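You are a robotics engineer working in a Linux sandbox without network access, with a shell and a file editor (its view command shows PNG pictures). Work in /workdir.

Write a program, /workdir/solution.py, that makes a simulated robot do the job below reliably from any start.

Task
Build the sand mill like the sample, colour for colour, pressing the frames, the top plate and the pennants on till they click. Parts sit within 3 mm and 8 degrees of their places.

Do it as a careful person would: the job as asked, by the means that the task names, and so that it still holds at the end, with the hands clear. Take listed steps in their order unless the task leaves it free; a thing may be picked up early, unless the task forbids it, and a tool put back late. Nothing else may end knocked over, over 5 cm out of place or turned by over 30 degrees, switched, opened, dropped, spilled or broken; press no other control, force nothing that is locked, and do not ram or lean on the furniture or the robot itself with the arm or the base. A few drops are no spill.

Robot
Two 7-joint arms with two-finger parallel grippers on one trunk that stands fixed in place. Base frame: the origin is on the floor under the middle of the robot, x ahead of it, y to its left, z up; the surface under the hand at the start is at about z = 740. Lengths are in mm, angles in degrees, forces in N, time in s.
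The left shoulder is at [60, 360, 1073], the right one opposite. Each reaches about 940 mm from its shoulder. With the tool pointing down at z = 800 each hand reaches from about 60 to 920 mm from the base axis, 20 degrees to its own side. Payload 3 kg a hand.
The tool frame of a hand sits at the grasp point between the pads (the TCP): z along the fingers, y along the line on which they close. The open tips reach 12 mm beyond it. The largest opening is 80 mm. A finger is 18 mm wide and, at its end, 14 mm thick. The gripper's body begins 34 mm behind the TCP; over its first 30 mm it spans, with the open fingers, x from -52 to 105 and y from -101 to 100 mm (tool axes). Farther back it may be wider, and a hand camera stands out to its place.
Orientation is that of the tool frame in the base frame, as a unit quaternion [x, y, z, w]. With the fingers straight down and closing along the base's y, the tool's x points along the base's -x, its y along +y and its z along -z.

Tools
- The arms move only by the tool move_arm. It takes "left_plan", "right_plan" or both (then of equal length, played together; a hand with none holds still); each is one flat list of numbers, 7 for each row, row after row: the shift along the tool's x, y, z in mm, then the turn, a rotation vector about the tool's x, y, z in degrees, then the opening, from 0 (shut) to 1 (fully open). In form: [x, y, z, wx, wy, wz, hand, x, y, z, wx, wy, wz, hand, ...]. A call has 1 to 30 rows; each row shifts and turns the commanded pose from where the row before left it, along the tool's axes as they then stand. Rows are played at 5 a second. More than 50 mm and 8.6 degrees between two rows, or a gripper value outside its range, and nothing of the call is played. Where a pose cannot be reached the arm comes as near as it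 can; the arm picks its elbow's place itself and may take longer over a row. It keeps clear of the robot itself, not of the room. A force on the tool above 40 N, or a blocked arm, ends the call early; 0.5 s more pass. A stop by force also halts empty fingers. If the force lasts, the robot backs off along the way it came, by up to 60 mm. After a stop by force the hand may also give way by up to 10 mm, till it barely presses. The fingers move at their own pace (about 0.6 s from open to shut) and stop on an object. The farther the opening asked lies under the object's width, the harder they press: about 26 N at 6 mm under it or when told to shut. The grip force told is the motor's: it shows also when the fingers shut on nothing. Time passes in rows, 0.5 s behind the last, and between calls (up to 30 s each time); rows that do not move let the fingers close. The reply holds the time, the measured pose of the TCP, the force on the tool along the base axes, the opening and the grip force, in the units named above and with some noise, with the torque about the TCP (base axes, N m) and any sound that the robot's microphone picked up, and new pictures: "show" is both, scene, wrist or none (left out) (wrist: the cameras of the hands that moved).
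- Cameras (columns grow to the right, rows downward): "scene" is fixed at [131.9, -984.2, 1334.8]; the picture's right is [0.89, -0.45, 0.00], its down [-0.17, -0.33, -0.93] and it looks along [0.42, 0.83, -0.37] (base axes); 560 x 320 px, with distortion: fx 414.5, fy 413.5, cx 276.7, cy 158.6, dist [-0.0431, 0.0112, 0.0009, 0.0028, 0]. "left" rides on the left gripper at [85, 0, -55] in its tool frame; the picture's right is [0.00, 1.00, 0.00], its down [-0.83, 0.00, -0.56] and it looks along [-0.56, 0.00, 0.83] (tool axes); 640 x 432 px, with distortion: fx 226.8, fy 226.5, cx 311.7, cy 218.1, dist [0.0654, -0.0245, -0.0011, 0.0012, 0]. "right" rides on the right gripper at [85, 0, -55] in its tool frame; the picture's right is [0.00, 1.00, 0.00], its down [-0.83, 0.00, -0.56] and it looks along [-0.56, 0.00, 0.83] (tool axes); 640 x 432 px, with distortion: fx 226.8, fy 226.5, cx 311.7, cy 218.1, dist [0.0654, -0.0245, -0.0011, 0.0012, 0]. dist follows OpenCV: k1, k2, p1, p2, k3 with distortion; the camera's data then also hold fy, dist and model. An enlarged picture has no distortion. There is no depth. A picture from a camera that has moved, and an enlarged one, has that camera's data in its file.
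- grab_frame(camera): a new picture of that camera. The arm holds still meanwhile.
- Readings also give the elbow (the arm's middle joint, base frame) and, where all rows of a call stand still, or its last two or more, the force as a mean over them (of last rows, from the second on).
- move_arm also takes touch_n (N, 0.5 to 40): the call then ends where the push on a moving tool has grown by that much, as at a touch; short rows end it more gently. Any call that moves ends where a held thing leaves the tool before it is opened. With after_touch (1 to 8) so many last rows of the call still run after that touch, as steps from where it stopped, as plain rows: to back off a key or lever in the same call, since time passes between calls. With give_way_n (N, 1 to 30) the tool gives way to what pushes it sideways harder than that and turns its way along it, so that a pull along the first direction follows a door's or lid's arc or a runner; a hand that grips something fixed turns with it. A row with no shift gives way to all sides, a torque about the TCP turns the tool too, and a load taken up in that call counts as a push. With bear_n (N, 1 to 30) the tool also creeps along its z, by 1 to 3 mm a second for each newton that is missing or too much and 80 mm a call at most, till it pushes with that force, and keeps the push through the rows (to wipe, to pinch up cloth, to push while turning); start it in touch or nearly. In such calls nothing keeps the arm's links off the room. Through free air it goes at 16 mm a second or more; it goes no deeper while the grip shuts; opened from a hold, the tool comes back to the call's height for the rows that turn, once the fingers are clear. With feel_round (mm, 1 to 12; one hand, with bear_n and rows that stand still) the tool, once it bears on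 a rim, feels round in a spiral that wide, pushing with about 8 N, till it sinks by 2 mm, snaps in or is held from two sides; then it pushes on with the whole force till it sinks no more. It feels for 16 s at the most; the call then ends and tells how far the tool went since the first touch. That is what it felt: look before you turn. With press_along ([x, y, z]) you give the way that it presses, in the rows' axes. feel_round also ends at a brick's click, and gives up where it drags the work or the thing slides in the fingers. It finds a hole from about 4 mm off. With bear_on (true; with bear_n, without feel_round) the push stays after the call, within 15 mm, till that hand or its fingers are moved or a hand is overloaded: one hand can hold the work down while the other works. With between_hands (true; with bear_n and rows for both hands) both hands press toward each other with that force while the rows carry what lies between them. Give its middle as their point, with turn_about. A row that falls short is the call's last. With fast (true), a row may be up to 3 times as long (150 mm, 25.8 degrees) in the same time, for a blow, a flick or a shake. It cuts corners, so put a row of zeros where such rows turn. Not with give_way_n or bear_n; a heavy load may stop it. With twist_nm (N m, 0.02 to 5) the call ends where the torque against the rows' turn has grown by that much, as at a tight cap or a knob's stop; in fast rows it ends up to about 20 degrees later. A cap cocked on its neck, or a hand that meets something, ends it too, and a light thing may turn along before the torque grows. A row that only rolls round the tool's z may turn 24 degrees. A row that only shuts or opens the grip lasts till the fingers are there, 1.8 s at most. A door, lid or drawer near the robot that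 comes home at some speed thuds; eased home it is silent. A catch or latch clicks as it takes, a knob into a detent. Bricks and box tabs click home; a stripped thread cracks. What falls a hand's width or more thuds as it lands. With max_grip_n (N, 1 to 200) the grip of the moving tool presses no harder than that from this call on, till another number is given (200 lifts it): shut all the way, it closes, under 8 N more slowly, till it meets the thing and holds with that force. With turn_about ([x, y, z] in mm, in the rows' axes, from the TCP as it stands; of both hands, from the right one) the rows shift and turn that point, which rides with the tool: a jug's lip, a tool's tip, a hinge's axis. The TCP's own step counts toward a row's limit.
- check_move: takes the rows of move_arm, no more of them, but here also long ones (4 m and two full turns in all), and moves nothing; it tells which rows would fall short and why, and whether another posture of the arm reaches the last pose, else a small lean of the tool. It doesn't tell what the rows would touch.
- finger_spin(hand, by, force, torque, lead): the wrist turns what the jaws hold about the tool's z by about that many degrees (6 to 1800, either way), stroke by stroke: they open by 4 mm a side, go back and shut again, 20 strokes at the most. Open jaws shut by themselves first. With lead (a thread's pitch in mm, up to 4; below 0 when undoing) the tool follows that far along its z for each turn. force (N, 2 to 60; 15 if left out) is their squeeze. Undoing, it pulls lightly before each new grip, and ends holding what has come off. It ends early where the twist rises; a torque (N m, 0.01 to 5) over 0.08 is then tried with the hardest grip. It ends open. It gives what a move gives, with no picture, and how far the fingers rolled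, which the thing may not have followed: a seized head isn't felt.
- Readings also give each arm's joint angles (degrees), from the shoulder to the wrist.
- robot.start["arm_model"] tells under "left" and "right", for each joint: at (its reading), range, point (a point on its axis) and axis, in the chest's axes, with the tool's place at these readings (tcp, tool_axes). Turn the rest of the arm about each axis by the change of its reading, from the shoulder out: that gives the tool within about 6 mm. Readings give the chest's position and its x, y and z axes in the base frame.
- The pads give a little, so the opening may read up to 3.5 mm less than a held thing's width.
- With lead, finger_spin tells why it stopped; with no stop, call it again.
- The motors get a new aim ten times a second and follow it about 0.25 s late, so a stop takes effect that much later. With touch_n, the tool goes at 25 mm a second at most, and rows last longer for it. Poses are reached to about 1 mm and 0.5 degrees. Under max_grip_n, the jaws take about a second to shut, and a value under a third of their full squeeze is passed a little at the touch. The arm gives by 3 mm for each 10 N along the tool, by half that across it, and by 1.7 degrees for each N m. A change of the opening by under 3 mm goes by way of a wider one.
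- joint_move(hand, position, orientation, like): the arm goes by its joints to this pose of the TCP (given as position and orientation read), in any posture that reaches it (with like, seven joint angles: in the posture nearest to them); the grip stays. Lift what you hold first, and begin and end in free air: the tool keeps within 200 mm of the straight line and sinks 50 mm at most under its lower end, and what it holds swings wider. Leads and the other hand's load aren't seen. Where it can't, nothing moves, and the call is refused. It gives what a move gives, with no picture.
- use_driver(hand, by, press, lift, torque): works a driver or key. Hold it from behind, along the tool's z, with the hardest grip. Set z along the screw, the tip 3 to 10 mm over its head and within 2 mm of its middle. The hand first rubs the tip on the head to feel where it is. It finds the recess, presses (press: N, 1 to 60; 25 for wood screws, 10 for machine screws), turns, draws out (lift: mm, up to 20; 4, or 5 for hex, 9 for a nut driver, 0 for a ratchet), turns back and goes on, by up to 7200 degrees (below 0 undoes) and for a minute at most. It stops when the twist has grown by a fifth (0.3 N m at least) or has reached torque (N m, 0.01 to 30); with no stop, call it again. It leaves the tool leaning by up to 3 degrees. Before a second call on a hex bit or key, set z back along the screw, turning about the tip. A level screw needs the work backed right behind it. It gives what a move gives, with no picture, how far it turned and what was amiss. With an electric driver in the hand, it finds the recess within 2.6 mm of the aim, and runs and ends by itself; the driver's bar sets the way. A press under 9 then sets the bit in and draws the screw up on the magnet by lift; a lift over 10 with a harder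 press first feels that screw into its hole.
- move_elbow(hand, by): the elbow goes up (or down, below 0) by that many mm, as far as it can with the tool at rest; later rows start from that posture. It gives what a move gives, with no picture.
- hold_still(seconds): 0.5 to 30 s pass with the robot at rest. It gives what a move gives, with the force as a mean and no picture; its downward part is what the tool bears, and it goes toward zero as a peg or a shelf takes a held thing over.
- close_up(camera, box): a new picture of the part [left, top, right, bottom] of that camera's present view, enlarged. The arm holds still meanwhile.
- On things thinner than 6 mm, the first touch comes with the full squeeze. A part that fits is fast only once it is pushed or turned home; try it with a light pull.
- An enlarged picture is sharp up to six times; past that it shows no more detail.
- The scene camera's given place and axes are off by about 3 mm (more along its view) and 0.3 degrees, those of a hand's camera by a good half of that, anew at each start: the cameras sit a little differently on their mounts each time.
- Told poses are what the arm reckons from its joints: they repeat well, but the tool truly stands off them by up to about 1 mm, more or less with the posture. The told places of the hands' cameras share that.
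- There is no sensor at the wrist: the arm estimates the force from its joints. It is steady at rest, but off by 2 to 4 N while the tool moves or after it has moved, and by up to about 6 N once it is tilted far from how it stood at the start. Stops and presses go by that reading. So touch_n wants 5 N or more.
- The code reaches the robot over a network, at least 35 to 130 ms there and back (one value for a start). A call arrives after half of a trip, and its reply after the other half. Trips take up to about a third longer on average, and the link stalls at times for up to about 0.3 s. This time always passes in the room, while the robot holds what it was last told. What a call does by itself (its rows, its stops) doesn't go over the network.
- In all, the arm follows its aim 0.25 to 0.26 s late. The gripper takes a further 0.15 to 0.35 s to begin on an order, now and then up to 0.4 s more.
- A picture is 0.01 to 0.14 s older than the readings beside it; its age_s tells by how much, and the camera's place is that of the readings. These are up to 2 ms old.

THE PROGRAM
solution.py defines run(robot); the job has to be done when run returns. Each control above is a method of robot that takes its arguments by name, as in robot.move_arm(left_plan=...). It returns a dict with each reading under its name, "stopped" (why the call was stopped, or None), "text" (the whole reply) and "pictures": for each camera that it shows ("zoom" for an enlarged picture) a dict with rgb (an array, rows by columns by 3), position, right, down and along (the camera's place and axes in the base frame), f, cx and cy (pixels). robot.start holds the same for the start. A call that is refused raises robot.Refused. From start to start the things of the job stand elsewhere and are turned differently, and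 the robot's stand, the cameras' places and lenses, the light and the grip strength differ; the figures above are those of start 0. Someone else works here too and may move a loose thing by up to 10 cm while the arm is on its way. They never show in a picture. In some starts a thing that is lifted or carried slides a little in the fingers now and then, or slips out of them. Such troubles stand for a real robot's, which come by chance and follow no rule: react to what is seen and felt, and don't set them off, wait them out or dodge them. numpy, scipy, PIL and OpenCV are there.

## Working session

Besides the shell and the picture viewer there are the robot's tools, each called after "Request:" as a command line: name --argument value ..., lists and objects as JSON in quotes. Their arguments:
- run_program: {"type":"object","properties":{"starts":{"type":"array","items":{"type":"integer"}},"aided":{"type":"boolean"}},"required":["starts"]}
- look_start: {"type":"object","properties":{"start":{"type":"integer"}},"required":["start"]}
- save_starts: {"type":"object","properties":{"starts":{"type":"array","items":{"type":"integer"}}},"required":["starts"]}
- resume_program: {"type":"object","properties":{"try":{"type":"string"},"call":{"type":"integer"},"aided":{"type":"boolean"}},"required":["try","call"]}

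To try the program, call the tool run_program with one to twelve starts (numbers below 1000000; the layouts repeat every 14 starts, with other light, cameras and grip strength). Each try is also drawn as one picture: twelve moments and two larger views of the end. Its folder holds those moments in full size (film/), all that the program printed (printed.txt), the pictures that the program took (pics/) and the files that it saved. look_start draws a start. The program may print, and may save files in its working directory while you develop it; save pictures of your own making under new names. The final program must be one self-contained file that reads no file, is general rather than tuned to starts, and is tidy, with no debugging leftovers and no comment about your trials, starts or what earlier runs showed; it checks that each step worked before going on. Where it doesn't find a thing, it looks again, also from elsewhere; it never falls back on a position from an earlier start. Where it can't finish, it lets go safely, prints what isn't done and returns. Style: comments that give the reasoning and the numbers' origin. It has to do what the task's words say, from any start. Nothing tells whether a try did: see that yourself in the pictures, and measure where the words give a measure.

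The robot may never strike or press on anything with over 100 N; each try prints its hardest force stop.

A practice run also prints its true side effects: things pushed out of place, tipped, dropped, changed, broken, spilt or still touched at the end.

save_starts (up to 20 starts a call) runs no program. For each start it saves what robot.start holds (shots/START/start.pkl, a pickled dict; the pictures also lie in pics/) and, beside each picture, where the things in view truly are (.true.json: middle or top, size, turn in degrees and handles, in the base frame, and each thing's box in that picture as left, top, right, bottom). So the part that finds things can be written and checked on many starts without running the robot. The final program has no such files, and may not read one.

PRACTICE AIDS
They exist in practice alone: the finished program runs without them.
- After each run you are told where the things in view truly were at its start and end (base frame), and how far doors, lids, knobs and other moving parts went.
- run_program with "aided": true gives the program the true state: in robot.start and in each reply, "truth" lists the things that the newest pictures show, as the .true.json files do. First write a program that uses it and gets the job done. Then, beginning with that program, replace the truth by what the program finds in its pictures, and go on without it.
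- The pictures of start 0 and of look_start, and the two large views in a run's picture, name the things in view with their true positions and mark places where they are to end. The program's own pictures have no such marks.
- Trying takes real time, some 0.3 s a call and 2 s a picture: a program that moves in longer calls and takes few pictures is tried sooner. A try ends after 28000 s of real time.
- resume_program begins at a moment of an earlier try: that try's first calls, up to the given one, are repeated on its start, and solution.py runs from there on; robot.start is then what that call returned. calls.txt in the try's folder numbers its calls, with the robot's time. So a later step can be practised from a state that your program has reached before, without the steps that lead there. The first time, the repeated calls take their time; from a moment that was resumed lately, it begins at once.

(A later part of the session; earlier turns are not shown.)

```bash
cd /workdir && cat src/g_bench.py
```

```text
# ----------------------------------------------------------------------------------------------
# Knowing where everything is
# ----------------------------------------------------------------------------------------------

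BOARD_LEVEL = 740 - TABLE_Z                          # in the base frame: the board lies on the table
# Places to look from: position of the TCP, yaw and lean.  The first three show the whole board,
# the others look round and over the mill.
LOOKOUTS = [((-190, -108, 285), 90, 8), ((0, -115, 285), 90, 10), ((190, -108, 285), 90, 8),
            ((-170, 20, 230), 40, 10), ((60, -90, 300), 100, 15), ((-60, -150, 200), 90, 0),
            ((230, -130, 200), 90, 0), ((-230, -130, 200), 90, 0)]
BEFORE_MILL = ((-5, -130, 290), 90, 30)
NOT_FOUND = 'it was not found'


class Part:
    def __init__(self, kind, colours, base=None, seat=(0, 0, 0)):
        self.kind, self.colours = kind, tuple(colours.split())
        self.base, self.seat = base, shift(seat)     # the part that it goes on, and where on it
        self.pose = None                             # None while it is unknown or in a hand
        self.home, self.last_seen = None, np.zeros(3)            # where it was seen first and last
        self.done = False                            # whether it is in its seat,
        self.pressed = False                         # and has clicked there if it is of a kind that does
        self.shifted_from = []                       # the poses from which it was taken only to be set aside
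        self.troubles = collections.Counter()

    def __str__(self):
        return f'{self.colours[-1]} {self.kind.name}'

    @property
    def finished(self):
        return self.done and (self.pressed or not self.kind.clicks)

    @property
    def shifts(self):
        return len(self.shifted_from)

    @property
    def given_up(self):
        return max(self.troubles.values(), default=0) >= 4 or sum(self.troubles.values()) + self.shifts >= 16

    @property
    def thing(self):
        return self.kind.shape, self.pose

    @property
    def looks(self):
        return self.kind.shape, self.colours, self.pose

    @property
    def design(self):
        """Its place on a foot that stands at the origin."""
        return self.base.design @ self.seat if self.base else pose()

    @property
    def place(self):
        return (self.base.pose if self.base.done else self.base.place) @ self.seat


def mill_parts():
    """The foot, then the parts in an order in which each can still be lowered into its place."""
    foot = base = Part(FOOT, 'teal')
    parts = [foot, Part(PAN, 'white', foot, (TOWER_X, 0, 4.4)), Part(PAIL, 'purple', foot, (RING_X, 0, 4.4))]
    seat = (TOWER_X, 0, FOOT_TOP)
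    for frame_colour, wheel_colour in (('blue', 'yellow'), ('red', 'pink'), ('green', 'orange')):
        base, seat = Part(FRAME, frame_colour, base, seat), (0, 0, FRAME_HEIGHT)
        parts += [base, Part(WHEEL, wheel_colour, base, (0, 0, AXLE_Z))]
    plate = Part(PLATE, 'white', base, seat)
    hopper = Part(HOPPER, 'yellow', plate, (0, 0, 1))
    return (parts + [plate, hopper, Part(SIEVE, 'green', hopper, (0, 0, 33.2))]
            + [Part(PENNANT, 'white red', plate, (44 * a, 0, 10)) for a in (1, -1)])


class Bench:
    """The two arms and what is known of the things before them.  One arm works at a time."""

    def __init__(self, robot):
        self.arms = [Arm(robot, side, shift(0, 0, BOARD_LEVEL)) for side in ('left', 'right')]
        self.arm = None
        self.foot, *self.parts = mill_parts()
        self.sample = [(p.kind.shape, shift(SAMPLE_AT) @ p.design) for p in (self.foot, *self.parts)]
        self.load = None                             # the part in the hand, and its pose in the tool frame
        self.held = None

    def things(self, *but):
        return FIXTURES + self.sample + [p.thing for p in (self.foot, *self.parts)
                                         if p.pose is not None and p not in but]

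    def loose(self):
        return [p for p in self.parts if not p.done and p.pose is not None]

    def top(self):
        """The highest part so far on the tower's axis."""
        return [p for p in (self.foot, *self.parts) if p.done and p.kind not in (PAN, PAIL, WHEEL, PENNANT)][-1]

    def travel(self, goal):
        """Takes the empty hand to the goal, or a loaded one to a safe height over it."""
        arm, relief, load = self.arm, Relief(self.things()), ()
        if self.load:
            load = room_for(self.load.kind, self.held)
            goal = relief.above(goal, load)
        route = relief.route(arm, arm.tool, goal, arm.opening, load)
        if arm.flipped and (route is None or arm.short_at(route) is not None):
            if route:
                arm.play(between(arm.aim, route[0], 20, 8))
            arm.unwind()
            route = relief.route(arm, arm.tool, goal, arm.opening, load)
        if route is None:
            raise Trouble('no free way')
        arm.follow(route, 30 if self.load else 45)

    def use(self, arm):
        if self.arm not in (None, arm):
            self.travel(self.arm.rest)
        self.arm = arm

    def find_foot(self):
        """Sets the work frame on the bare foot; the sample's foot is too built over to pass for it."""
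        for arm in self.arms:
            arm.calibrate()
        for yaw in (None, 0, 35, -35):
            finds = [(0, None)]
            for arm in self.arms:
                if yaw is not None:
                    arm.go(hand_pose(arm.rest[:3, 3], yaw, 15))
                wide = arm.look(apply(arm.tool @ CAMERA, [(-200, -200, 100), (200, 200, 100)]))
                for spot in spots(wide, 'teal', [])[:3]:
                    view = arm.look_at(FOOT.shape, shift(spot - FOOT.shape.centre), 45)
                    finds.append(recognise(view, FOOT, self.foot.colours, spot, [], [(0,)], 60))
            score, found = max(finds, key=first)
            if score > LIKELY:
                self.centre_on(found)
                self.foot.done = True
                for arm in self.arms:
                    arm.go(arm.rest)
                    arm.balance()
                return
        raise Trouble('the foot of the mill was not found')

    def centre_on(self, foot):
        for arm in self.arms:
            arm.work = arm.work @ shift(*foot[:2, 3], 0) @ turn(Z, heading(foot[:3, 0]))
            arm.aim = arm.tool
        self.foot.pose = pose()

    def go_to_lookout(self, lookout):
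        position, yaw, lean = lookout
        for back in (0, 30, 60, 90):
            T = hand_pose(position - back * Y, yaw, lean + back / 10)
            cost, arm = min(((arm.posture(T[None])[0][0] + (arm is not self.arm), arm)
                             for arm in self.arms), key=first)
            if cost < 3.5:
                break
        self.use(arm)
        arm.opening = WIDEST
        self.travel(T)

    def strip(self, x):
        """A picture of the table's whole depth, round this x."""
        return self.arm.look([(x + 130 * a, y, z) for a in SIDES for y, z in ((-180, -12), (180, 60))])

    def survey(self):
        """Measures the foot once more from nearer by, reads the sample and finds the loose parts."""
        self.go_to_lookout(LOOKOUTS[1])
        view = self.arm.look_at(FOOT.shape, pose(), 15)
        score, found = recognise(view, FOOT, self.foot.colours, FOOT.shape.centre, [], [(0,)], 15)
        if score > LIKELY:
            self.centre_on(found)
        for k in (1, 0, 2) if self.arm is self.arms[0] else (1, 2, 0):
            x = LOOKOUTS[k][0][0]
            self.go_to_lookout(LOOKOUTS[k])
            if k == 2:
                self.read_sample()
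            self.scan(x)

    def read_sample(self):
        """Gives the frames and the wheels their order by the colours seen on the sample."""
        view = self.arm.look(np.add(SAMPLE_AT, [(-80, -40, 0), (80, 40, PLATE_Z), (80, -40, PLATE_Z)]))
        for kind in (FRAME, WHEEL):
            parts = [p for p in self.parts if p.kind is kind]
            looks = [(p.colours, p.pose, p.home, p.last_seen) for p in parts]
            shown = np.zeros((3, 3))
            for level, part in enumerate(parts):
                points = apply(shift(SAMPLE_AT) @ part.design, kind.shape.points[::3])
                pixels = view.project(points[view.in_sight(points, self.sample)])
                if len(pixels):
                    shown[level] = [sample(view.tint(look[0]), pixels[None]).mean() for look in looks]
            order = max(itertools.permutations(range(3)), key=lambda o: shown[range(3), o].sum())
            for part, k in zip(parts, order):
                part.colours, part.pose, part.home, part.last_seen = looks[k]

    def identify(self, view, parts, near, reach):
        """Which of these parts is near this point?  Toppled poses are tried only if others fail."""
        best = (0, None, None)
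        for groups in (UPRIGHT, TOPPLED):
            if best[0] < SURE:
                for part in {p.kind: p for p in parts[::-1]}.values():
                    found = recognise(view, part.kind, part.colours, near, self.things(part), groups, reach)
                    best = max(best, (*found, part), key=first)
        return best

    def credible(self, view, part, T):
        """A white part is easily fancied on the grey board.  A dull one counts only once a search has failed."""
        shape, others = part.kind.shape, self.things(part)
        return 'white' not in part.colours or shows_all_round(view, shape, part.colours, T, others) and (
            part.kind is PENNANT or part.troubles[NOT_FOUND] or outshines(view, shape, T, others))

    def try_spot(self, view, parts, spot):
        """Takes the pose of whichever of these parts a close look shows to be at the spot."""
        score, T, part = self.identify(view, parts, spot, 35)
        if score < 0.2:
            return
        close = self.arm.look_at(part.kind.shape, T, 14)
        score, T, part = self.identify(close, parts if score < SURE else [part], apply(T, part.kind.shape.centre), 12)
        if score < LIKELY or apply(T, part.kind.shape.centre)[1] < TABLE[0, 1]:
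            return
        known = any(p.kind is part.kind and p.pose is not None and close_to(p.kind, p.pose, T, 10, 181)
                    for p in self.parts)
        if not known and self.credible(close, part, T):
            part.pose, part.last_seen = T, T[:3, 3]
            part.home = T[:2, 3] if part.home is None else part.home

    def scan(self, x):
        """On a strip of the table, forgets the parts that have gone and looks for all missing ones."""
        view = self.strip(x)
        for part in self.loose():
            if abs(part.pose[0, 3] - x) < 120:
                score = support(view, *part.looks, self.things(part))
                if score is not None and score < LIKELY:
                    self.measure(part)
        for colour in [*PLASTICS, 'white']:
            tried = []
            while len(tried) < 5:
                missing = [p for p in self.parts if p.pose is None and colour in p.colours]
                fresh = [s for s in (spots(view, colour, self.things()) if missing else [])
                         if on_table(s) and abs(s[0] - x) < 150 and all(norm(s - t) > 25 for t in tried)]
                if not fresh:
                    break
                tried.append(fresh[0])
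                self.try_spot(view, missing, fresh[0])

    def look_on_mill(self, part):
        top = self.top()
        spot = np.array([TOWER_X, 0, apply(top.pose, top.kind.shape.hull)[:, 2].max() + 10])
        self.go_to_lookout((spot + (0, -50, 80), 90, 10))
        self.try_spot(self.arm.look_at(FRAME.shape, shift(spot - FRAME.shape.centre), 40), [part], spot)

    def look_from(self, lookout):
        with contextlib.suppress(Trouble):
            self.go_to_lookout(lookout)
            self.scan(lookout[0][0] + 200 * np.cos(np.radians(lookout[1])))

    def look_round(self, part):
        """Looks over the whole board again, first where this part was; others may have moved, too."""
        for lookout in sorted(LOOKOUTS[:3], key=lambda l: abs(l[0][0] - part.last_seen[0])):
            self.look_from(lookout)

    def search(self, part):
        """Looks for a part that the look round the board has not shown: on the mill, then from elsewhere."""
        with contextlib.suppress(Trouble):
            self.look_on_mill(part)
        for lookout in LOOKOUTS[3:] + LOOKOUTS[:3]:
            if part.pose is None:
                self.look_from(lookout)
        if part.pose is None:
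            raise Trouble(NOT_FOUND)

    def measure(self, part):
        """Takes a loose part's pose afresh from close by; forgets it if the part is not there."""
        kind, others = part.kind, self.things(part)
        view = self.arm.look_at(*part.thing, 10)
        score, T = settle(view, kind, part.colours, refine(view, kind, part.colours, part.pose, others), others)
        if close_to(kind, part.pose, part.place, 5, 30):         # on its seat, its height is known
            P = fit_seated(view, kind, part.colours, part.pose, others)
            score, T = max((score, T), (likeness(view, kind, part.colours, P, others), P), key=first)
        if score < SURE:
            near = apply(part.pose, kind.shape.centre)
            score, T = max((score, T), self.identify(view, [part], near, 15)[:2], key=first)
        there = score > LIKELY and (close_to(kind, T, part.pose, 7, 15) or self.credible(view, part, T))
        part.pose = T if there else None

    def measure_held(self):
        """Takes the pose of the part in the hand, and says whether it could be made out.

        It may have swung between the pads or slid down as far as they are long, but cannot have
        turned its gripped faces far from them.  The distance of a thin pennant is hard to see, so
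        there a pose near the known one is favoured.
        """
        kind, colours, tool, others = self.load.kind, self.load.colours, self.arm.tool, self.things()
        guess = tool @ self.held

        def rated(T, favour=0.0):
            if kind is not PENNANT:
                favour -= ramp(angle((inv(tool) @ alike(kind, T, guess))[1, :3], self.held[1, :3]), 20, 50)
            return favour + (support(view, kind.shape, colours, T, others) or 0), T

        view = self.arm.look_at(kind.shape, guess, 6)
        options = [rated(refine(view, kind, colours, guess, others, (5, 5, 5, 5, 5, 5))),
                   rated(refine(view, kind, colours, guess, others, UNMOVED), 0.12 * (kind is PENNANT))]
        if likeness(view, kind, colours, options[0][1], others) < SURE and mostly_seen(view, kind.shape, guess, others):
            swings = [(tool @ turn(Y, a) @ turn(Z, b) @ self.held)[:3, :3]
                      for a in range(-48, 49, 6) for b in (-10, 0, 10)]
            for slid in (0, 12, 24):
                guesses = sweep(view, kind.shape, colours, apply(guess, kind.shape.centre) - slid * Z, swings, 18)
                options += [rated(with_flag(view, T, guess, others) if kind is PENNANT else T, -0.05)
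                            for T in best_fits(view, kind.shape, colours, guesses[:6], others)[:1]]
        score, T = max(options, key=first)
        if score <= LIKELY:
            return False
        centre, known = (apply(P, kind.shape.centre) for P in (T, guess))
        if norm(centre - known) < 2:                 # so small a change in its distance is mostly noise
            ray = unit(centre - view.eye)
            T = shift(0.75 * ((known - centre) @ ray) * ray) @ T
        self.held = inv(tool) @ T
        return True

    def measure_base(self, base):
        """Takes the pose of the part of the mill that is to be built on, and says whether it could.

        From elsewhere it may have looked 3 mm off, so the fit begins at several places.
        """
        shape, colours, known = base.looks
        others = self.things(base) + [(self.load.kind.shape, self.arm.tool @ self.held)]
        view = self.arm.look_at(shape, known, 6)
        guesses = [known] + [shift(2.5 * side * axis) @ known for axis in (X, Y) for side in SIDES]
        T = best_fits(view, shape, colours, guesses, others, (5, 5, 0.5, 0.05, 0.05, 3), (3, 2.5, 2, 1.2, 0.8, 0.6))[0]
        seen = (support(view, shape, colours, T, others) or 0) > LIKELY
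        if seen:
            base.pose = levelled(base.kind, T)
        return seen
```

```bash
cd /workdir && cat src/h_job.py
```

```text
# ----------------------------------------------------------------------------------------------
# Building
# ----------------------------------------------------------------------------------------------

Move = collections.namedtuple('Move', 'cost arm pick put held width slide seats')
# Where to try a part round its seat, in steps of the least play.  Along the camera's view, x, errors are larger.
SEAT_OFFSETS = sorted(1.2 * np.mgrid[-3:4, -2:3, :1].reshape(3, -1).T, key=lambda v: norm(v * (0.7, 1, 1)))[:15]
EASY = 8                             # the cost of a pose with a lean of some 50 degrees and tight margins


def by_rim(kind, width):
    """Whether a grip of this width has one finger inside the part."""
    return width < 10 and kind in (PAN, PAIL, HOPPER, SIEVE)


def least_cost(kind, all_picks):
    return min((cost + grasps_of(kind).dislikes).min() for _, cost, _ in all_picks)


def hover_over(tool, relief, width, shape, T):
    """A pose clear of the part in pose T, from which the fingers slide straight on to their places:
    from above, or along their own length where the part overhangs them."""
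    closing, points = tool[:3, 1], apply(inv(tool) @ T, shape.points)
    rise = unit(Z - closing * closing[2])
    if any(touched(points - h * rise @ tool[:3, :3], width + 2 * TIGHT_PLAY, 0) for h in range(12, 50, 4)):
        rise = -tool[:3, 2]
    height = np.clip(relief.depth(tool[None], finger_points(0, width), 3)[0], 35, 80)
    return shift(min(height / rise[2], 80) * rise) @ tool


def free_spots(relief, radius, near, shun):
    """A few places on the board, well apart, with the most room for a part of this radius and for fingers."""
    grid = np.mgrid[tuple(slice(low + 15, high - 15, 6) for low, high in BOARD.T)].reshape(2, -1).T
    room = cv2.distanceTransform(np.uint8(relief.tops < 1), cv2.DIST_L2, 5)[relief.cell(grid)]
    inset = np.abs(grid[:, None] - BOARD).min(axis=(1, 2))
    merit = (np.minimum(room - radius, 35) + 2 * np.minimum(np.minimum(room, inset) - radius, 0)
             - 0.03 * norm(grid - near[:2]) - 0.2 * np.maximum(grid[:, 1] + 30, 0))
    for point in shun:
        merit -= np.maximum(170 - norm(grid - point[:2]), 0)
    chosen = []
    for k in np.argsort(-merit):
        if len(chosen) < 4 and merit[k] > merit.max() - 60 and all(norm(grid[k] - c) > 70 for c in chosen):
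            chosen.append(grid[k])
    return chosen


def resting_poses(kind, spots, tilt):
    """The part, tilted by this angle and turned every way, touching the board at each spot."""
    rolls = range(0, 360 // len(kind.likes), 90) if tilt % 180 and kind.axis is None else [0]
    if kind is PENNANT and tilt in kind.sides:
        rolls = FLAT_ROLLS
    yaws = [0] if kind.axis is Z and not tilt % 180 else range(0, 360 if tilt else 360 // len(kind.likes), 30)
    poses = []
    for spot, yaw, roll in itertools.product(spots, yaws, rolls):
        T = turn(Z, yaw) @ turn(Y, tilt) @ turn(Z, roll) @ shift(-kind.shape.centre)
        poses.append(shift(*spot, -apply(T, kind.shape.hull)[:, 2].min()) @ T)
    return poses


class Builder(Bench):
    """Chooses and makes the moves that build the mill."""

    def __init__(self, robot):
        super().__init__(robot)
        self.failed = []                             # poses of the tool in which a move went wrong

    # Choosing a move

    def doubt(self, tools):
        """A cost on poses like those that went wrong: small after one time, which may have been chance."""
        return 4 * sum((norm((tools - T)[..., :3, 3]) < 12) & (np.abs(tools - T)[..., :3, :3].max(axis=(-2, -1)) < 0.3)
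                       for T in self.failed) ** 2

    def picks_of(self, part, relief, way=Grasps.picks):
        return [way(grasps_of(part.kind), relief, arm, part.kind, part.pose) for arm in self.arms]

    def pick_cost(self, part, relief):
        return least_cost(part.kind, self.picks_of(part, relief))

    def moves_to(self, part, all_picks, relief, goals, later, seats):
        """Ways to take the part to one of the goals; `later` is the cost still to come after each."""
        moves, grasps = [], grasps_of(part.kind)
        dislikes = grasps.dislikes + seats * np.where(grasps.dislikes < MAKESHIFT, grasps.dislikes, 40)
        for arm, (picks, pick_cost, slides) in zip(self.arms, all_picks):
            pick_cost = pick_cost + dislikes + 0.7 * (arm is not self.arm) + self.doubt(picks)
            useful = cheapest(pick_cost.min(axis=0) + grasps.tilt_costs(part.kind, goals), 400 if seats else 40)
            if not useful:
                continue
            puts, put_cost = grasps.only(useful).costs(relief, arm, part.kind, goals)
            put_cost += np.reshape(later, (-1, 1, 1)) + self.doubt(puts)
            puts, put_cost = puts.reshape(-1, len(useful), 4, 4), put_cost.reshape(-1, len(useful))
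            for n, k in enumerate(useful):
                for i, j in itertools.product(cheapest(pick_cost[:, k], 5), cheapest(put_cost[:, n], 5)):
                    cost = pick_cost[i, k] + put_cost[j, n] + norm(turn_between(picks[i, k], puts[j, n])) / 300
                    moves.append(Move(cost, arm, picks[i, k], puts[j, n], inv(grasps.tools[k]), grasps.widths[k],
                                      slides[i, k], seats))
        return moves

    def onward_costs(self, kind, relief, poses, goals, later=0):
        """For each pose that a part might be in, the cost of the best move to a goal and of all after it."""
        best, grasps = np.full(len(poses), np.inf), grasps_of(kind)
        grasps = grasps.only(cheapest(grasps.tilt_costs(kind, poses) + grasps.tilt_costs(kind, goals)
                                      + grasps.dislikes, 300 if len(goals) == 1 else 120) or [0])
        for arm in self.arms:
            cost = grasps.costs(relief, arm, kind, goals)[1] + np.reshape(later, (-1, 1, 1))
            cost = cost.min(axis=(0, 1)) + 2 * grasps.dislikes
            useful = cheapest(cost + grasps.tilt_costs(kind, poses), 30)
            if useful:
                picks = grasps.only(useful).costs(relief, arm, kind, poses)[1]
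                best = np.minimum(best, (picks + cost[useful]).min(axis=(1, 2)))
        return best

    def relief_for(self, part, seated=(), gone=()):
        """What stands in the way of handling the part, once other parts are on the mill or gone."""
        things = {p: (p.kind.shape, p.place) for p in seated}
        if part.base.done:
            things[part.base] = part.base.thing
        return Relief(self.things(part, *things, *gone) + [things[p] for p in things if p is not part.base],
                      [things[p] for p in things if p is part.base])

    def ahead_of(self, part):
        return [p for p in self.parts[:self.parts.index(part)] if not p.done]

    def ways_to_rest(self, part, spots):
        """Sets of poses in which to leave a part at the spots, each pose with the cost still to come.

        Upright is best.  The hand can tip a part by little more than a right angle, so one that lies
        upside down is first laid on its side, or, failing even that, just taken to where there is room.
        """
        kind, relief, now = part.kind, self.relief_for(part, self.ahead_of(part)), Relief(self.things(part))

        def free(poses, later):
            """Those in which it is wholly on the board and clear of other things."""
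            poses = np.array(poses)
            clear = ((now.depth(poses, kind.shape.points[::5], 1) < 1)
                     & [floor_z(apply(T, kind.shape.hull)).min() == 0 for T in poses])
            return poses[clear], np.array(later)[clear]

        upright = resting_poses(kind, spots, 0)
        later = 5 + np.minimum(self.onward_costs(kind, relief, upright, [part.place]), 30)
        better = free(upright, later)
        yield better
        askew = resting_poses(kind, spots, 12)       # from each of these it tips to an upright pose
        yield free(askew, [later[[close_to(kind, T, U, 20, 14) for U in upright]].min() + 13 for T in askew])
        for tilt, *others in {WHEEL: [], PENNANT: [kind.sides]}.get(kind, [kind.sides, (180, 168)]):
            poses = resting_poses(kind, spots, tilt)
            later = 6 + np.minimum(self.onward_costs(kind, relief, poses, [part.place]), later.min() + 55)
            if len(better[0]):
                later = np.minimum(later, 6 + self.onward_costs(kind, relief, poses, *better))
            yield free(poses + [raised(T, 5) for T in poses], np.r_[later, later + 5])
            for other in others:
                tipping = resting_poses(kind, spots, other)
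                yield free(tipping, np.repeat(later + 5, len(tipping) // len(poses)))
            better = free(poses, later)

    def places_aside(self, part, near, shun=()):
        """The ways to rest near a point.  So that it does not go round in circles, those cost more
        from which the part has had to be shifted before."""
        kind, been = part.kind, part.shifted_from + [part.pose] * (part.pose is not None)
        spots = free_spots(Relief(self.things(part)), kind.shape.radius, near, shun)
        if part.home is not None and not shun and (part.pose is None or norm(part.pose[:2, 3] - part.home) > 40):
            spots.append(part.home)
        for poses, later in self.ways_to_rest(part, spots):
            if len(poses):
                yield poses, later + [20 * sum(close_to(kind, T, U, 30, 25) for U in been) for T in poses]

    def move_aside(self, part, rivals=(), shun=()):
        """The best move to a free spot, or one of the rival moves if that is better."""
        relief, moves = Relief(self.things(part)), list(rivals)
        for way in (Grasps.picks, Grasps.skewed_picks):
            picks = self.picks_of(part, relief, way)
            fair = least_cost(part.kind, picks) + 2 * EASY
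            for goals, later in self.places_aside(part, part.pose[:3, 3], shun) if fair < np.inf else ():
                moves += self.moves_to(part, picks, relief, goals, later, False)
                move = self.first_possible(part, [m for m in moves if m.cost < fair])
                if move:
                    return move
                moves = [m for m in moves if m.cost >= fair]
            move, moves = self.first_possible(part, moves), []
            if move:
                return move
        return None

    def soon_shut_in(self, part):
        """Loose parts that will never again be in easy reach once this part is on the tower."""
        for other in self.loose():
            ahead = self.ahead_of(other)
            if part in ahead and other.shifts < 2 and norm(other.pose[:2, 3] - (TOWER_X, 0)) < 220:
                later = np.inf
                for count in range(len(ahead), ahead.index(part), -1):
                    if later > EASY and (count == len(ahead) or ahead[count].kind.clicks):
                        later = min(later, self.pick_cost(other, self.relief_for(other, ahead[:count])))
                if later > EASY and self.pick_cost(other, Relief(self.things(*self.loose()))) + 3 < later:
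                    yield other

    def in_the_way(self, part, seats):
        """Loose parts whose going would make this one much easier to handle; the most telling first."""
        places = [part.pose, part.place][:1 + seats]
        near = [p for p in self.loose() if p is not part and min(norm((p.pose - T)[:2, 3]) for T in places) < 200]

        def cost_without(*others):
            relief = self.relief_for(part, gone=others)
            return (min(80, self.pick_cost(part, relief))
                    + (seats and min(80, self.onward_costs(part.kind, relief, [part.place], [part.place])[0])))

        now = cost_without()
        least = cost_without(*near) if now > EASY else now
        if least > now - EASY:
            return []
        for other in sorted(near, key=lambda p: -norm((p.pose - part.pose)[:2, 3])):
            if cost_without(*set(near) - {other}) < least + (now - least) / 4:
                near.remove(other)
        return near

    def clearing_move(self, part, seats):
        for other in self.in_the_way(part, seats):
            move = other.shifts < 2 and self.move_aside(other, shun=[part.pose[:3, 3], other.pose[:3, 3]])
            if move:
                return other, move
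        return None

    def next_move(self, part):
        """The move that best serves to get this part on the mill, and the part that is to make it."""
        for other in self.soon_shut_in(part) if part.kind.clicks else ():
            mover, move = self.clearing_move(other, False) or (other, self.move_aside(other))
            if move:
                return mover, move
        relief = self.relief_for(part)
        moves = self.moves_to(part, self.picks_of(part, relief), relief, [part.place], [0], True)
        mover, move = part, self.first_possible(part, [m for m in moves if m.cost < 10 + 10 * part.shifts])
        if not move:
            mover, move = self.clearing_move(part, True) or (part, None)
        if not move and np.isfinite(self.onward_costs(part.kind, relief, [part.place], [part.place])[0]):
            move = self.move_aside(part, moves)
        if not move:
            raise Trouble('no grasp is within reach')
        return mover, move

    def first_possible(self, part, moves):
        """The cheapest move that has free ways and that the robot says it can make."""
        relief, without, refused = Relief(self.things()), Relief(self.things(part)), []

        def was_refused(arm, T):
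            return any(arm is other and norm(T[:3, 3] - P[:3, 3]) < 12 and norm(turn_between(T, P)) < 12
                       for other, P in refused)

        for move in sorted(moves, key=first):
            arm = move.arm
            if len(refused) > 25:
                break
            if was_refused(arm, move.pick) or was_refused(arm, move.put):
                continue
            self.use(arm)
            span = move.width + 2 * abs(move.slide)
            hover = hover_over(move.pick, relief, span, *part.thing)
            away = hover_over(move.put, relief, move.width, part.kind.shape, move.put @ move.held)
            load = room_for(part.kind, move.held)
            close_by = np.array(between(move.pick, hover, 15, 8) + between(move.put, away, 15, 8))
            if without.depth(close_by, arm.body, 0, PLATE_Z - 6).max() > 0:
                continue
            there = relief.route(arm, arm.tool, hover, span + 2 * ROOMY_PLAY)
            onward = there and without.route(arm, hover, without.above(move.put, load), move.width, load)
            if not onward:
                refused.append((arm, move.put if there else move.pick))
                continue
            short = arm.short_at(there + [move.pick] + onward + [move.put])
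            if short is None:
                return move
            refused.append((arm, move.put if short > len(there) else move.pick))
        return None

    # Carrying it out

    def holding(self):
        return self.load is not None and self.arm.gap > 0.5
< truncated lines 278-279 >
...f pick_up(self, part, move):
        arm, kind, planned = self.arm, part.kind, part.pose
        relief, grasp = Relief(self.things(part)), inv(planned) @ move.pick
        span = move.width + 2 * abs(move.slide)
        play = TIGHT_PLAY if by_rim(kind, move.width) else relief.play(move.pick, span)
        arm.opening = min(WIDEST, span + 2 * play)
        lift = (hover_over(move.pick, Relief(self.things()), span, *part.thing) - move.pick)[:3, 3]
        self.travel(shift(lift) @ move.pick)
        self.measure(part)
        if part.pose is None or not close_to(kind, part.pose, planned, 7, 7):
            raise Trouble('it has moved')
        tool = alike(kind, part.pose, planned) @ grasp
        tips = apply(tool, finger_points(move.width, arm.opening))
        tool = raised(tool, np.clip((floor_z(tips) + 0.8 - tips[:, 2]).max(), 0, 3))
        arm.go(shift(lift) @ tool)
        arm.go(shift(0.1 * lift) @ tool, step=10, touch_n=10)
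        arm.go(tool)
        short = (inv(arm.tool) @ tool)[:3, 3] * (1, 0, 1)        # sideways, the fingers will centre the part
        self.load, self.held, part.pose = part, shift(short) @ move.held, None
        for gap in (*np.arange(span - 8, move.width, -12), 0):
            arm.open_to(gap)
        if not self.holding() or abs(arm.gap - move.width) > 4:
            self.let_go(lift)
            raise Trouble('the fingers missed it')
        arm.go(raised(tool, 10), shift(lift) @ tool, step=12)        # first off any peg that it stands on
        self.measure_held()

    def let_go(self, lift=None):
        """Opens the fingers and draws them away; the part is taken to stay where it is."""
        arm, part, width = self.arm, self.load, self.arm.gap
        play = 2.5 if by_rim(part.kind, width) or not self.holding() else Relief(self.things()).play(arm.tool, width)
        part.pose, self.load = arm.tool @ self.held, None
        part.last_seen = part.pose[:3, 3]
        arm.open_to(width + 2 * play)
        arm.go(shift(lift) @ arm.tool if lift is not None
               else hover_over(arm.tool, Relief(self.things()), width, *part.thing), step=15)

    def times_heard(self, sound):
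        return sum(arm.heard.count(sound) for arm in self.arms)

    def joints_open(self):
        """How many of the joints that were pressed are open now, by the sounds of their shutting and opening."""
        return sum(p.pressed for p in self.parts) - self.times_heard('snap') + self.times_heard('pop')

    def feel_down(self, kind, target):
        """Takes the held part down into its seat, but not so far that it clicks; says whether it got in."""
        arm, inside = self.arm, kind.inside
        arm.go(raised(target, kind.entry + 7), step=15, touch_n=10)
        while True:
            aside, above = (arm.tool - target)[:2, 3], (arm.tool - target)[2, 3]
            if arm.lag > (1.3 if above < inside else 2) or above < (inside if kind.clicks else -4):
                return above < inside
            # The arm stops up to 1 mm beside its aim; that is made up for as long as the part has play.
            free = (1, 1) if above > kind.entry + 1 else (kind is WHEEL, 0)
            arm.nudge(*(-0.7 * aside * free), -np.clip(above / 6, 1 if kind.clicks else 1.2, 2.5))

    def lower(self, part, target):
        """Says whether the part got into its seat.  One that slides down in the fingers on the way
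        seems to stop short, and may even click home; if it were lifted then, the mill would come too."""
        snaps = self.times_heard('snap')
        try:
            inside = self.feel_down(part.kind, target)
            self.arm.go(self.arm.tool)               # eases off the push
        except Touch:
            if self.times_heard('snap') == snaps or not part.kind.clicks:
                raise
            inside = True
        part.pressed = part.kind.clicks and self.times_heard('snap') > snaps
        return inside or part.pressed

    def seat(self, part, move):
        """A part that catches on a rim is lifted and tried a little aside; dragging it would pop joints."""
        arm, kind, target = self.arm, part.kind, move.put
        for offset in SEAT_OFFSETS:
            self.travel(target)
            if not self.measure_held():
                raise Trouble('it cannot be made out in the fingers')
            base_seen = self.measure_base(part.base)
            place = alike(kind, part.place, move.put @ self.held)
            target = place @ inv(self.held)
            if kind is WHEEL:                        # share the room between the walls with the fingers
                tips = apply(target, finger_points(arm.gap)) - place[:3, 3]
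                along = [-DISC_X, DISC_X, *tips[tips[:, 2] < FRAME_HEIGHT - AXLE_Z] @ place[:3, 0]]
                target = shift(-np.clip((min(along) + max(along)) / 2, -1.7, 1.7) * place[:3, 0]) @ target
            hand = np.vstack([arm.body, finger_points(arm.gap + 1)])
            if self.relief_for(part).depth(raised(target, 3)[None], hand, 0)[0] > 0 and (
                    norm(turn_between(target, move.put)) > 5 or norm((target - move.put)[:3, 3]) > 5):
                raise Trouble('it has slipped too far in the fingers')
            if self.lower(part, shift(apply(turn(Z, heading(target[:3, 0])), offset)) @ target):
                part.done = True
                self.let_go()
                part.pose = part.place if kind.axis is None else place
                # The seats leave under 3 mm of play, and let nothing but a pennant turn by much.
                return self.check(part, 4, 5 if kind is PENNANT else 7)
            arm.go(raised(target, kind.entry + 15), step=10)
            if not base_seen:
                raise Trouble(f'the {part.base} under it cannot be made out')
        raise Trouble('it would not go into its seat')

    def check(self, part, distance, degrees):
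        """Looks whether a part sits in its place within these bounds."""
        kind, others = part.kind, self.things(part)
        view = self.arm.look_at(*part.thing, 10)
        T = fit_seated(view, kind, part.colours, part.pose, others)
        score = support(view, kind.shape, part.colours, T, others)
        if score is not None and not (score > LIKELY and close_to(kind, T, part.place, distance, degrees)):
            part.done, part.pose = False, T if score > LIKELY else None
            raise Trouble('it does not sit right')

    def reach(self, options):
        """Takes an empty hand to the cheapest of these (cost, arm, pose, opening) that it can get to."""
        relief = Relief(self.things())
        for _, arm, tool, opening in (options[k] for k in cheapest([o[0] for o in options], 30)):
            self.use(arm)
            route = relief.route(arm, arm.tool, tool, opening)
            if route and arm.short_at(route) is None:
                arm.opening = opening
                arm.follow(route)
                return tool
        raise Trouble('it is out of reach for pressing')

    def bear_down(self, centred):
        """Creeps down till something clicks; says whether it did.

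        A click takes about 4 N.  The push ends at 12 N, or at 7.5 N where it levers on the joints below.
        """
        snaps, lowest = self.times_heard('snap'), self.arm.tool[2, 3] - 9
        while self.arm.lag < (6 if centred else 3.7) and self.arm.tool[2, 3] > lowest:
            self.arm.nudge(0, 0, -0.7)
            if self.times_heard('snap') > snaps:
                return True
        return False

    def press(self, part):
        """Presses on a part with the fingertips.  Were it gripped, its jump at the click could jerk the
        joints below open."""
        presses, relief, options = presses_of(part.kind), self.relief_for(part), []
        for arm in self.arms:
            tools, cost = (a[0] for a in presses.costs(relief, arm, part.kind, [part.pose]))
            options += [(cost[i, k] + presses.dislikes[k] + norm(turn_between(arm.tool, tools[i, k])) / 100
                         + (arm is not self.arm), arm, raised(tools[i, k], 30), presses.widths[k])
                        for i, k in np.ndindex(cost.shape)]
        hover = self.reach(options)
        self.arm.go(raised(hover, -20), step=15, touch_n=10)
        self.arm.go(raised(hover, -25))
        part.pressed |= self.bear_down(part.kind is not PENNANT) or self.joints_open() < 0
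        self.arm.go(hover, step=15)

    def press_from_front(self, part):
        """Presses on a part that is built over: a frame gripped by its walls, the plate on its ends."""
        relief, options = Relief(self.things()), []
        points = [(0, -25, 28)] if part.kind is PLATE else [(0, -22, 15), (0, -22, 41)]
        for arm, point, side, lean in itertools.product(self.arms, points, SIDES, (60, 71)):
            tool = part.pose @ hand_pose(point, 90 * side, lean * side)
            if relief.depth(tool[None], arm.body, 0)[0] < 0:
                before = shift(0, -45, 0) @ tool
                options.append((relief.costs(arm, before[None], 70)[0], arm, before, WIDEST))
        before = self.reach(options)
        arm, tool = self.arm, shift(0, 45, 0) @ before
        arm.go(tool, step=10, touch_n=10)
        if part.kind is FRAME:
            arm.open_to(0)
        self.bear_down(False)
        arm.go(arm.tool)
        arm.open_to(WIDEST)
        arm.go(tool, before, step=10)

    def shut_joints(self):
        """A joint that has popped open clicks again only under a push on its own part, so all are tried."""
        for part in self.parts:
            if part.pressed and self.joints_open() > 0:
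                self.attempt(part, self.press if part is self.top() or part.kind is PENNANT
                             else self.press_from_front)

    def set_down(self, part, put, held):
        self.travel(put)
        self.measure_held()
        tool = put @ held @ inv(alike(part.kind, self.held, held))
        hand = np.vstack([self.arm.body, finger_points(self.arm.gap + 2 * TIGHT_PLAY)])
        relief = Relief(self.things())
        if relief.depth(tool[None], hand, 0)[0] > 8:  # it has slipped, and the hand cannot make up for that
            tool = put
        points = np.vstack([hand, apply(self.held, part.kind.shape.hull)])
        tool = raised(tool, min(40, relief.depth(tool[None], points, 0)[0] + 0.5))
        with contextlib.suppress(Touch):             # on a free spot, that is the board
            self.arm.go(raised(tool, 6), step=15, touch_n=10)
            self.arm.go(tool, step=3)
        self.let_go()
        self.measure(part)

    def carry_out(self, part, move):
        self.failed.append(move.pick)                # till it has worked
        self.pick_up(part, move)
        self.failed[-1] = move.put
        if move.seats:
            self.seat(part, move)
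        else:
            part.shifted_from.append(move.pick @ move.held)
            self.set_down(part, move.put, move.held)
        self.failed.pop()

    def recover(self):
        """Lifts the hand clear and empties it, on a free spot if it still holds something."""
        arm, part, relief = self.arm, self.load, Relief(self.things())
        arm.wait(1)
        arm.play([T for T in (raised(arm.tool, height) for height in (10, 20, 30))
                  if relief.depth(T[None], arm.body, 0, PLATE_Z - 6)[0] < 10] or [arm.tool])
        if self.holding():
            grasp = Grasps([(inv(self.held), arm.gap, 0)])
            for goals, later in self.places_aside(part, arm.tool[:3, 3]):
                puts, cost = grasp.costs(relief, arm, part.kind, goals)
                for k in cheapest((cost + later[:, None, None]).ravel(), 3):
                    if self.holding():
                        with contextlib.suppress(Trouble):
                            return self.set_down(part, puts.reshape(-1, 4, 4)[k], self.held)
        if self.load:
            part.last_seen, self.load = arm.tool[:3, 3], None
            arm.open_to(arm.gap + 10)

    # The whole job

    def attempt(self, part, step):
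        """Does one step with a part; if it goes wrong, leaves the hand empty and clear."""
        try:
            step(part)
            return True
        except Trouble as trouble:
            print(f'{part}: {trouble}')
            part.troubles[str(trouble)] += 1
            with contextlib.suppress(Trouble):
                self.recover()
            return False

    def advance(self, part):
        if part.pose is None:
            self.search(part)
        if not part.done and close_to(part.kind, part.pose, part.place, 2.5, 5):   # it has fallen into place
            part.done, part.pose = True, part.place if part.kind.axis is None else part.pose
        if not part.done:
            self.carry_out(*self.next_move(part))
        elif not part.finished:
            self.press(part)
            if not part.pressed:
                raise Trouble('it did not click')

    def inspect(self):
        """Looks whether the parts that lie open on the mill have stayed there.  Says whether all have."""
        built_on = [p.base for p in self.parts if p.done and p.kind.clicks]
        lying = [p for p in self.parts
                 if p.done and not p.pressed and not (p.kind in (PAN, WHEEL) and p.base in built_on)]
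        with contextlib.suppress(Trouble):
            self.go_to_lookout(BEFORE_MILL)
            for part in lying:
                with contextlib.suppress(Trouble):
                    self.check(part, 6, 12)          # from so far off, only a knock shows
        return all(p.done for p in lying)

    def next_part(self):
        return next((p for p in self.parts if p.base.done and not p.finished and not p.given_up), None)

    def build(self):
        self.find_foot()
        self.survey()
        for part in self.parts:
            if part.pose is None:
                self.attempt(part, self.search)
        pops = 0
        for _ in range(150):
            part = self.next_part()
            if part is None and self.inspect():
                break
            if part and not self.attempt(part, self.advance):
                self.look_round(part)
                self.inspect()
            while pops < min(20, self.times_heard('pop')):
                pops = self.times_heard('pop')
                self.shut_joints()
        self.use(None)

    def left_undone(self):
        return ([f'the {p} is not {"pressed home" if p.done else "in its place"}' for p in self.parts if not p.finished]
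                + ['a joint of the tower has popped open'] * (self.joints_open() > 0))


def run(robot):
    builder = Builder(robot)
    try:
        builder.build()
    except (Trouble, robot.Refused) as trouble:
        print('Stopped:', trouble)
        if builder.arm:
            with contextlib.suppress(Trouble, robot.Refused):
                builder.recover()
    undone = builder.left_undone()
    print('Not done: ' + '; '.join(undone) if undone else 'The sand mill is built.')
```

```bash
cd /workdir && cat dev/recon.py; cat dev/stress.py; cat dev/hooks.py; cat build.sh
```

```text
exec(open('/workdir/dev/runlib.py').read())
import re
np.set_printoptions(precision=1, suppress=True)
for run in sorted(sum((glob.glob(f'/workdir/runs/{a}*') for a in sys.argv[1:]), [])):
    S = collections.defaultdict(list)
    for line in open(run + '/log.txt'):
        m = re.search(r'p(\d+)\] +(measure|identify \[.*\] 12 ->) (\w+ (?:top )?\w+) (?:[\d.]+ )?\[([^\]]*)\]', line)
        h = re.search(r'p(\d+)\] +held d', line)
        if h:
            S[pickle.load(open(f'{run}/v{int(h[1]):03d}.pkl', 'rb'))['load'] + 1].clear()
        if not m or m[2] != 'measure' and float(line.split(m[3])[1].split()[0]) < .4: continue
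        n = int(m[1]); pos = np.array(m[4].split(), float)
        try: e = pickle.load(open(f'{run}/v{n + 1:03d}.pkl', 'rb'))
        except Exception: continue
        d0 = pickle.load(open(f'{run}/v{n:03d}.pkl', 'rb'))
        ks = [k for k, T in enumerate(e['poses']) if T is not None and norm(T[:3, 3] - pos) < .2]
        if not ks: continue
        k = ks[0]; T = e['poses'][k]; p = mill_parts()[k]; kind = p.kind; c = apply(T, kind.shape.centre); eye = d0['camera'][:3, 3]
        P = d0['poses'][k]
        old = S[k][:3]
        if m[2] == 'measure' and old and P is not None and not close_to(kind, T, P, 3, 5):
            v, d = load(run, n); t = time.time()
            R = reconciled(v, kind, p.colours, T, [(load(run, s[0])[0], s[1]) for s in old], d['things'](d['parts'][k]))
            tr = [t for t in d['truth'] if t['name'].startswith(p.colours[-1]) and t['name'].endswith(kind.name)]
            def err(T):
                if T is None or not tr: return None
                e, t = min(((apply(T, kind.shape.centre) - apply(inv(d['work']), t['centre']), t) for t in tr), key=lambda x: norm(x[0]))
                return f"{norm(e):.1f}mm tilt {angle(T[:3,2],Z):.0f}/{t['tilt']:.0f}"
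            print(run[-7:], n, p, len(old), err(T), '->', err(R), '%.1fs' % (time.time() - t))
            if R is not None: T = R
            else: old = []
        S[k] = [(n, T, eye)] + old

# ---- practice only: let go of parts on the way ----
_R = dict(rng=None, fresh=False, had=collections.Counter())
@_wrap(Builder, 'pick_up')
def _(old, self, part, move):
    old(self, part, move); _R['fresh'] = True
@_wrap(Arm, 'follow')
def _(old, self, route, step=45):
    b = _S['b']
    if _R['rng'] is None: _R['rng'] = np.random.default_rng(int(self.lens['f'] * 1000))
    fresh, _R['fresh'] = _R['fresh'], False
    if b.load and fresh and not _R['had'][b.load] and _R['rng'].random() < _P.get(b.load.kind, 0.25):
        _R['had'][b.load] += 1
        rows = rows_along([self.aim, *route], step); k = _R['rng'].integers(len(rows))
        if k: old(self, rows[:k], 48)
        log('DROP', b.load, fmtt(self.tool))
        self.opening = min(80, self.gap + 6); self.play(rows[k:k + 3] + [rows[k:k + 3][-1]] * 3)
        self.play([raised(self.tool, 20), raised(self.tool, 40)]); self.open_to(0)
        raise Trouble('practice drop')
    return old(self, route, step)


# ---- development hooks (not part of the final program) ----
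import time as _time, pickle as _pickle, traceback as _tb
np.set_printoptions(precision=1, suppress=True, linewidth=200)
_S = dict(b=None, n=0, t=0, calls=0, t0=_time.process_time(), truth={})
_log = open('log.txt', 'w')
def log(*a): _log.write(f"[{_S['t']:.0f}s c{_S['calls']} p{_S['n']}] " + ' '.join(map(str, a)) + '\n'); _log.flush()
_print = print
def print(*a): log('!!', *a)
def fmt(T): return 'None' if T is None else f'{T[:3, 3]} y{heading(T[:3, 0]):.1f} t{angle(T[:3, 2], Z):.1f}'
def fmtt(T): return f'{T[:3, 3].round()} yaw{heading(-T[:3, 0]):.0f} pitch{np.degrees(np.arcsin(-T[2, 0])):.0f} roll{np.degrees(np.arcsin(T[2, 1])):.0f}'
def _wrap(cls, name):
    def deco(f):
        old = getattr(cls, name); setattr(cls, name, lambda self, *a, **k: f(old, self, *a, **k))
    return deco
@_wrap(Arm, 'take')
def _(old, self, reply):
    old(self, reply); _S['t'] = reply.get('time_s', _S['t']); _S['calls'] += 1
    if reply.get('heard'): log('  heard', reply['heard'])
    if reply.get('stopped') or 'joint' in str([v for k, v in reply.items() if 'reach' in k]) or 'short by' in reply['text']: log('  STOP', self.side, reply['stopped'], [v for k, v in reply.items() if 'reach' in k], fmtt(self.tool), self.read('joint angles'))
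    if reply.get('truth') and reply.get('pictures'): _S['truth'] = reply['truth']
    if f'{self.side}_joint angles' in reply: _Q.append((self.side, self.work, self.tool, self.read('joint angles'), self.read('elbow')))
_Q = []
@_wrap(Arm, 'short_at')
def _(old, self, poses):
    r = old(self, poses); _S['calls'] += 1
    if r is not None: log('  short at', r, 'of', len(poses), self.side, fmtt(poses[r]), 'cost', self.posture(poses[r][None])[0], 'twist %.0f' % self.twist(poses[r]), _S.get('why'))
    return r
@_wrap(View, '__init__')
def _(old, self, picture, camera, gains=1.0, hand=()):
    old(self, picture, camera, gains, hand); _S['n'] += 1; _S['view'] = self; b = _S['b']
    _pickle.dump(dict(pic={k: picture[k] for k in ('f', 'cx', 'cy')}, camera=camera, gains=gains, hand=[T for _, T in hand], work=b.arms[0].work, truth=_S['truth'],
                      poses=[p.pose for p in (b.foot, *b.parts)], done=[p.done for p in (b.foot, *b.parts)], load=b.load and b.parts.index(b.load), held=b.held), open(f"v{_S['n']:03d}.pkl", 'wb'))
def terr(part, T):
    if T is None or not _S['truth']: return ''
    c = apply(T, part.kind.shape.centre); W = inv(_S['b'].arms[0].work)
    e = [c - apply(W, t['centre']) for t in _S['truth'] if t['name'].startswith(part.colours[-1]) and t['name'].endswith(part.kind.name)]
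    return f'err{min(e, key=norm)}' if e else ''
@_wrap(Bench, 'identify')
def _(old, self, view, parts, near, reach):
    t = _time.process_time(); r = old(self, view, parts, near, reach); log('  identify', near.round(), reach, '->', r[2], '%.2f' % r[0], fmt(r[1]), terr(r[2], r[1]), '%.1fs' % (_time.process_time() - t)); return r
@_wrap(Bench, 'centre_on')
def _(old, self, foot): old(self, foot); log('foot', fmt(foot), 'mounts', *[(a.mount - CAMERA)[:3, 3] for a in self.arms])
@_wrap(Bench, 'read_sample')
def _(old, self): old(self); log('sample', *[p.colours[0] for p in self.parts[2:8]])
@_wrap(Bench, 'measure')
def _(old, self, part):
    P = part.pose; r = old(self, part); T = part.pose
    log('  measure', part, fmt(T), '' if T is None else f'moved{(T - P)[:3, 3]} s{likeness(_S["view"], part.kind, part.colours, T, self.things(part)):.2f}', terr(part, T)); return r
@_wrap(Bench, 'measure_held')
def _(old, self):
    P = self.held; r = old(self); part = self.load; T = alike(part.kind, self.held, P)
    log('  held d', (T - P)[:3, 3], P[:3, :3] @ turn_between(P, T), 'gap', self.arm.gap, f's{likeness(_S["view"], part.kind, part.colours, self.arm.tool @ self.held, self.things()):.2f}', terr(part, self.arm.tool @ T)); return r
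@_wrap(Bench, 'measure_base')
def _(old, self, base):
    P = base.pose; r = old(self, base); o = self.things(base) + ([(self.load.kind.shape, self.arm.tool @ self.held)] if self.load else [])
    log('  base', base, fmt(base.pose), 'd', (base.pose - P)[:3, 3], 's%.2f' % (support(_S['view'], base.kind.shape, base.colours, base.pose, o) or -1), terr(base, base.pose)); return r
@_wrap(Builder, 'lower')
def _(old, self, kind, target):
    c = _S['calls']; r = old(self, kind, target); log('  lower', r, 'off', (self.arm.tool - target)[:3, 3], 'F', self.arm.read('ft_force'), 'calls', _S['calls'] - c); return r
@_wrap(Builder, 'carry_out')
def _(old, self, part, move):
    log('MOVE', part, 'seat' if move.seats else 'ASIDE', move.arm.side, 'cost %.1f w%.0f s%.0f' % (move.cost, move.width, move.slide), fmtt(move.pick), '->', fmtt(move.put)); return old(self, part, move)
@_wrap(Builder, '__init__')
def _(old, self, robot): _S['b'] = self; old(self, robot)
_run = run
def run(robot):
    cm = robot.check_move
    def check(**k):
        r = cm(**k); _S['why'] = r['text'][r['text'].find('('):][:110]; return r
    try: robot.check_move = check
    except Exception: pass
    try: _run(robot)
    except Exception: log('CRASH', _tb.format_exc())
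    log('END cpu %.0f' % (_time.process_time() - _S['t0'])); _pickle.dump(_Q, open('joints.pkl', 'wb'))
@_wrap(Builder, 'bear_down')
def _(old, self, part):
    c = _S['calls']; _S['trace'] = []
    try: return old(self, part)
    finally: log('  press', part, self.arm.side, fmtt(self.arm.tool), 'calls', _S['calls'] - c, *_S['trace'][-2:]); _S['trace'] = None
@_wrap(Arm, 'nudge')
def _(old, self, *v):
    old(self, *v)
    if _S.get('trace') is not None: _S['trace'].append('z%.1f/lag%.1f/F%s' % (self.tool[2, 3], (self.tool - self.aim)[2, 3], self.read('ft_force').round().astype(int)))
@_wrap(Builder, 'check')
def _(old, self, part, *a):
    global close_to
    ct = close_to
    def spy(kind, A, B, *b): log('  check', part, (apply(A, kind.shape.centre) - apply(B, kind.shape.centre)), turn_between(alike(kind, A, B), B), 's%.2f' % support(_S['view'], kind.shape, part.colours, A, self.things(part))); return ct(kind, A, B, *b)
    close_to = spy
    try: return old(self, part, *a)
    except Trouble: log('  CHECK FAILED', part); raise
    finally: close_to = ct
#!/bin/bash
# build.sh [final]
cd /workdir; cat src/*.py > solution.py; [ "$1" = final ] || cat dev/hooks.py >> solution.py
python3 -c "import ast;ast.parse(open('solution.py').read())" && wc -l solution.py
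```

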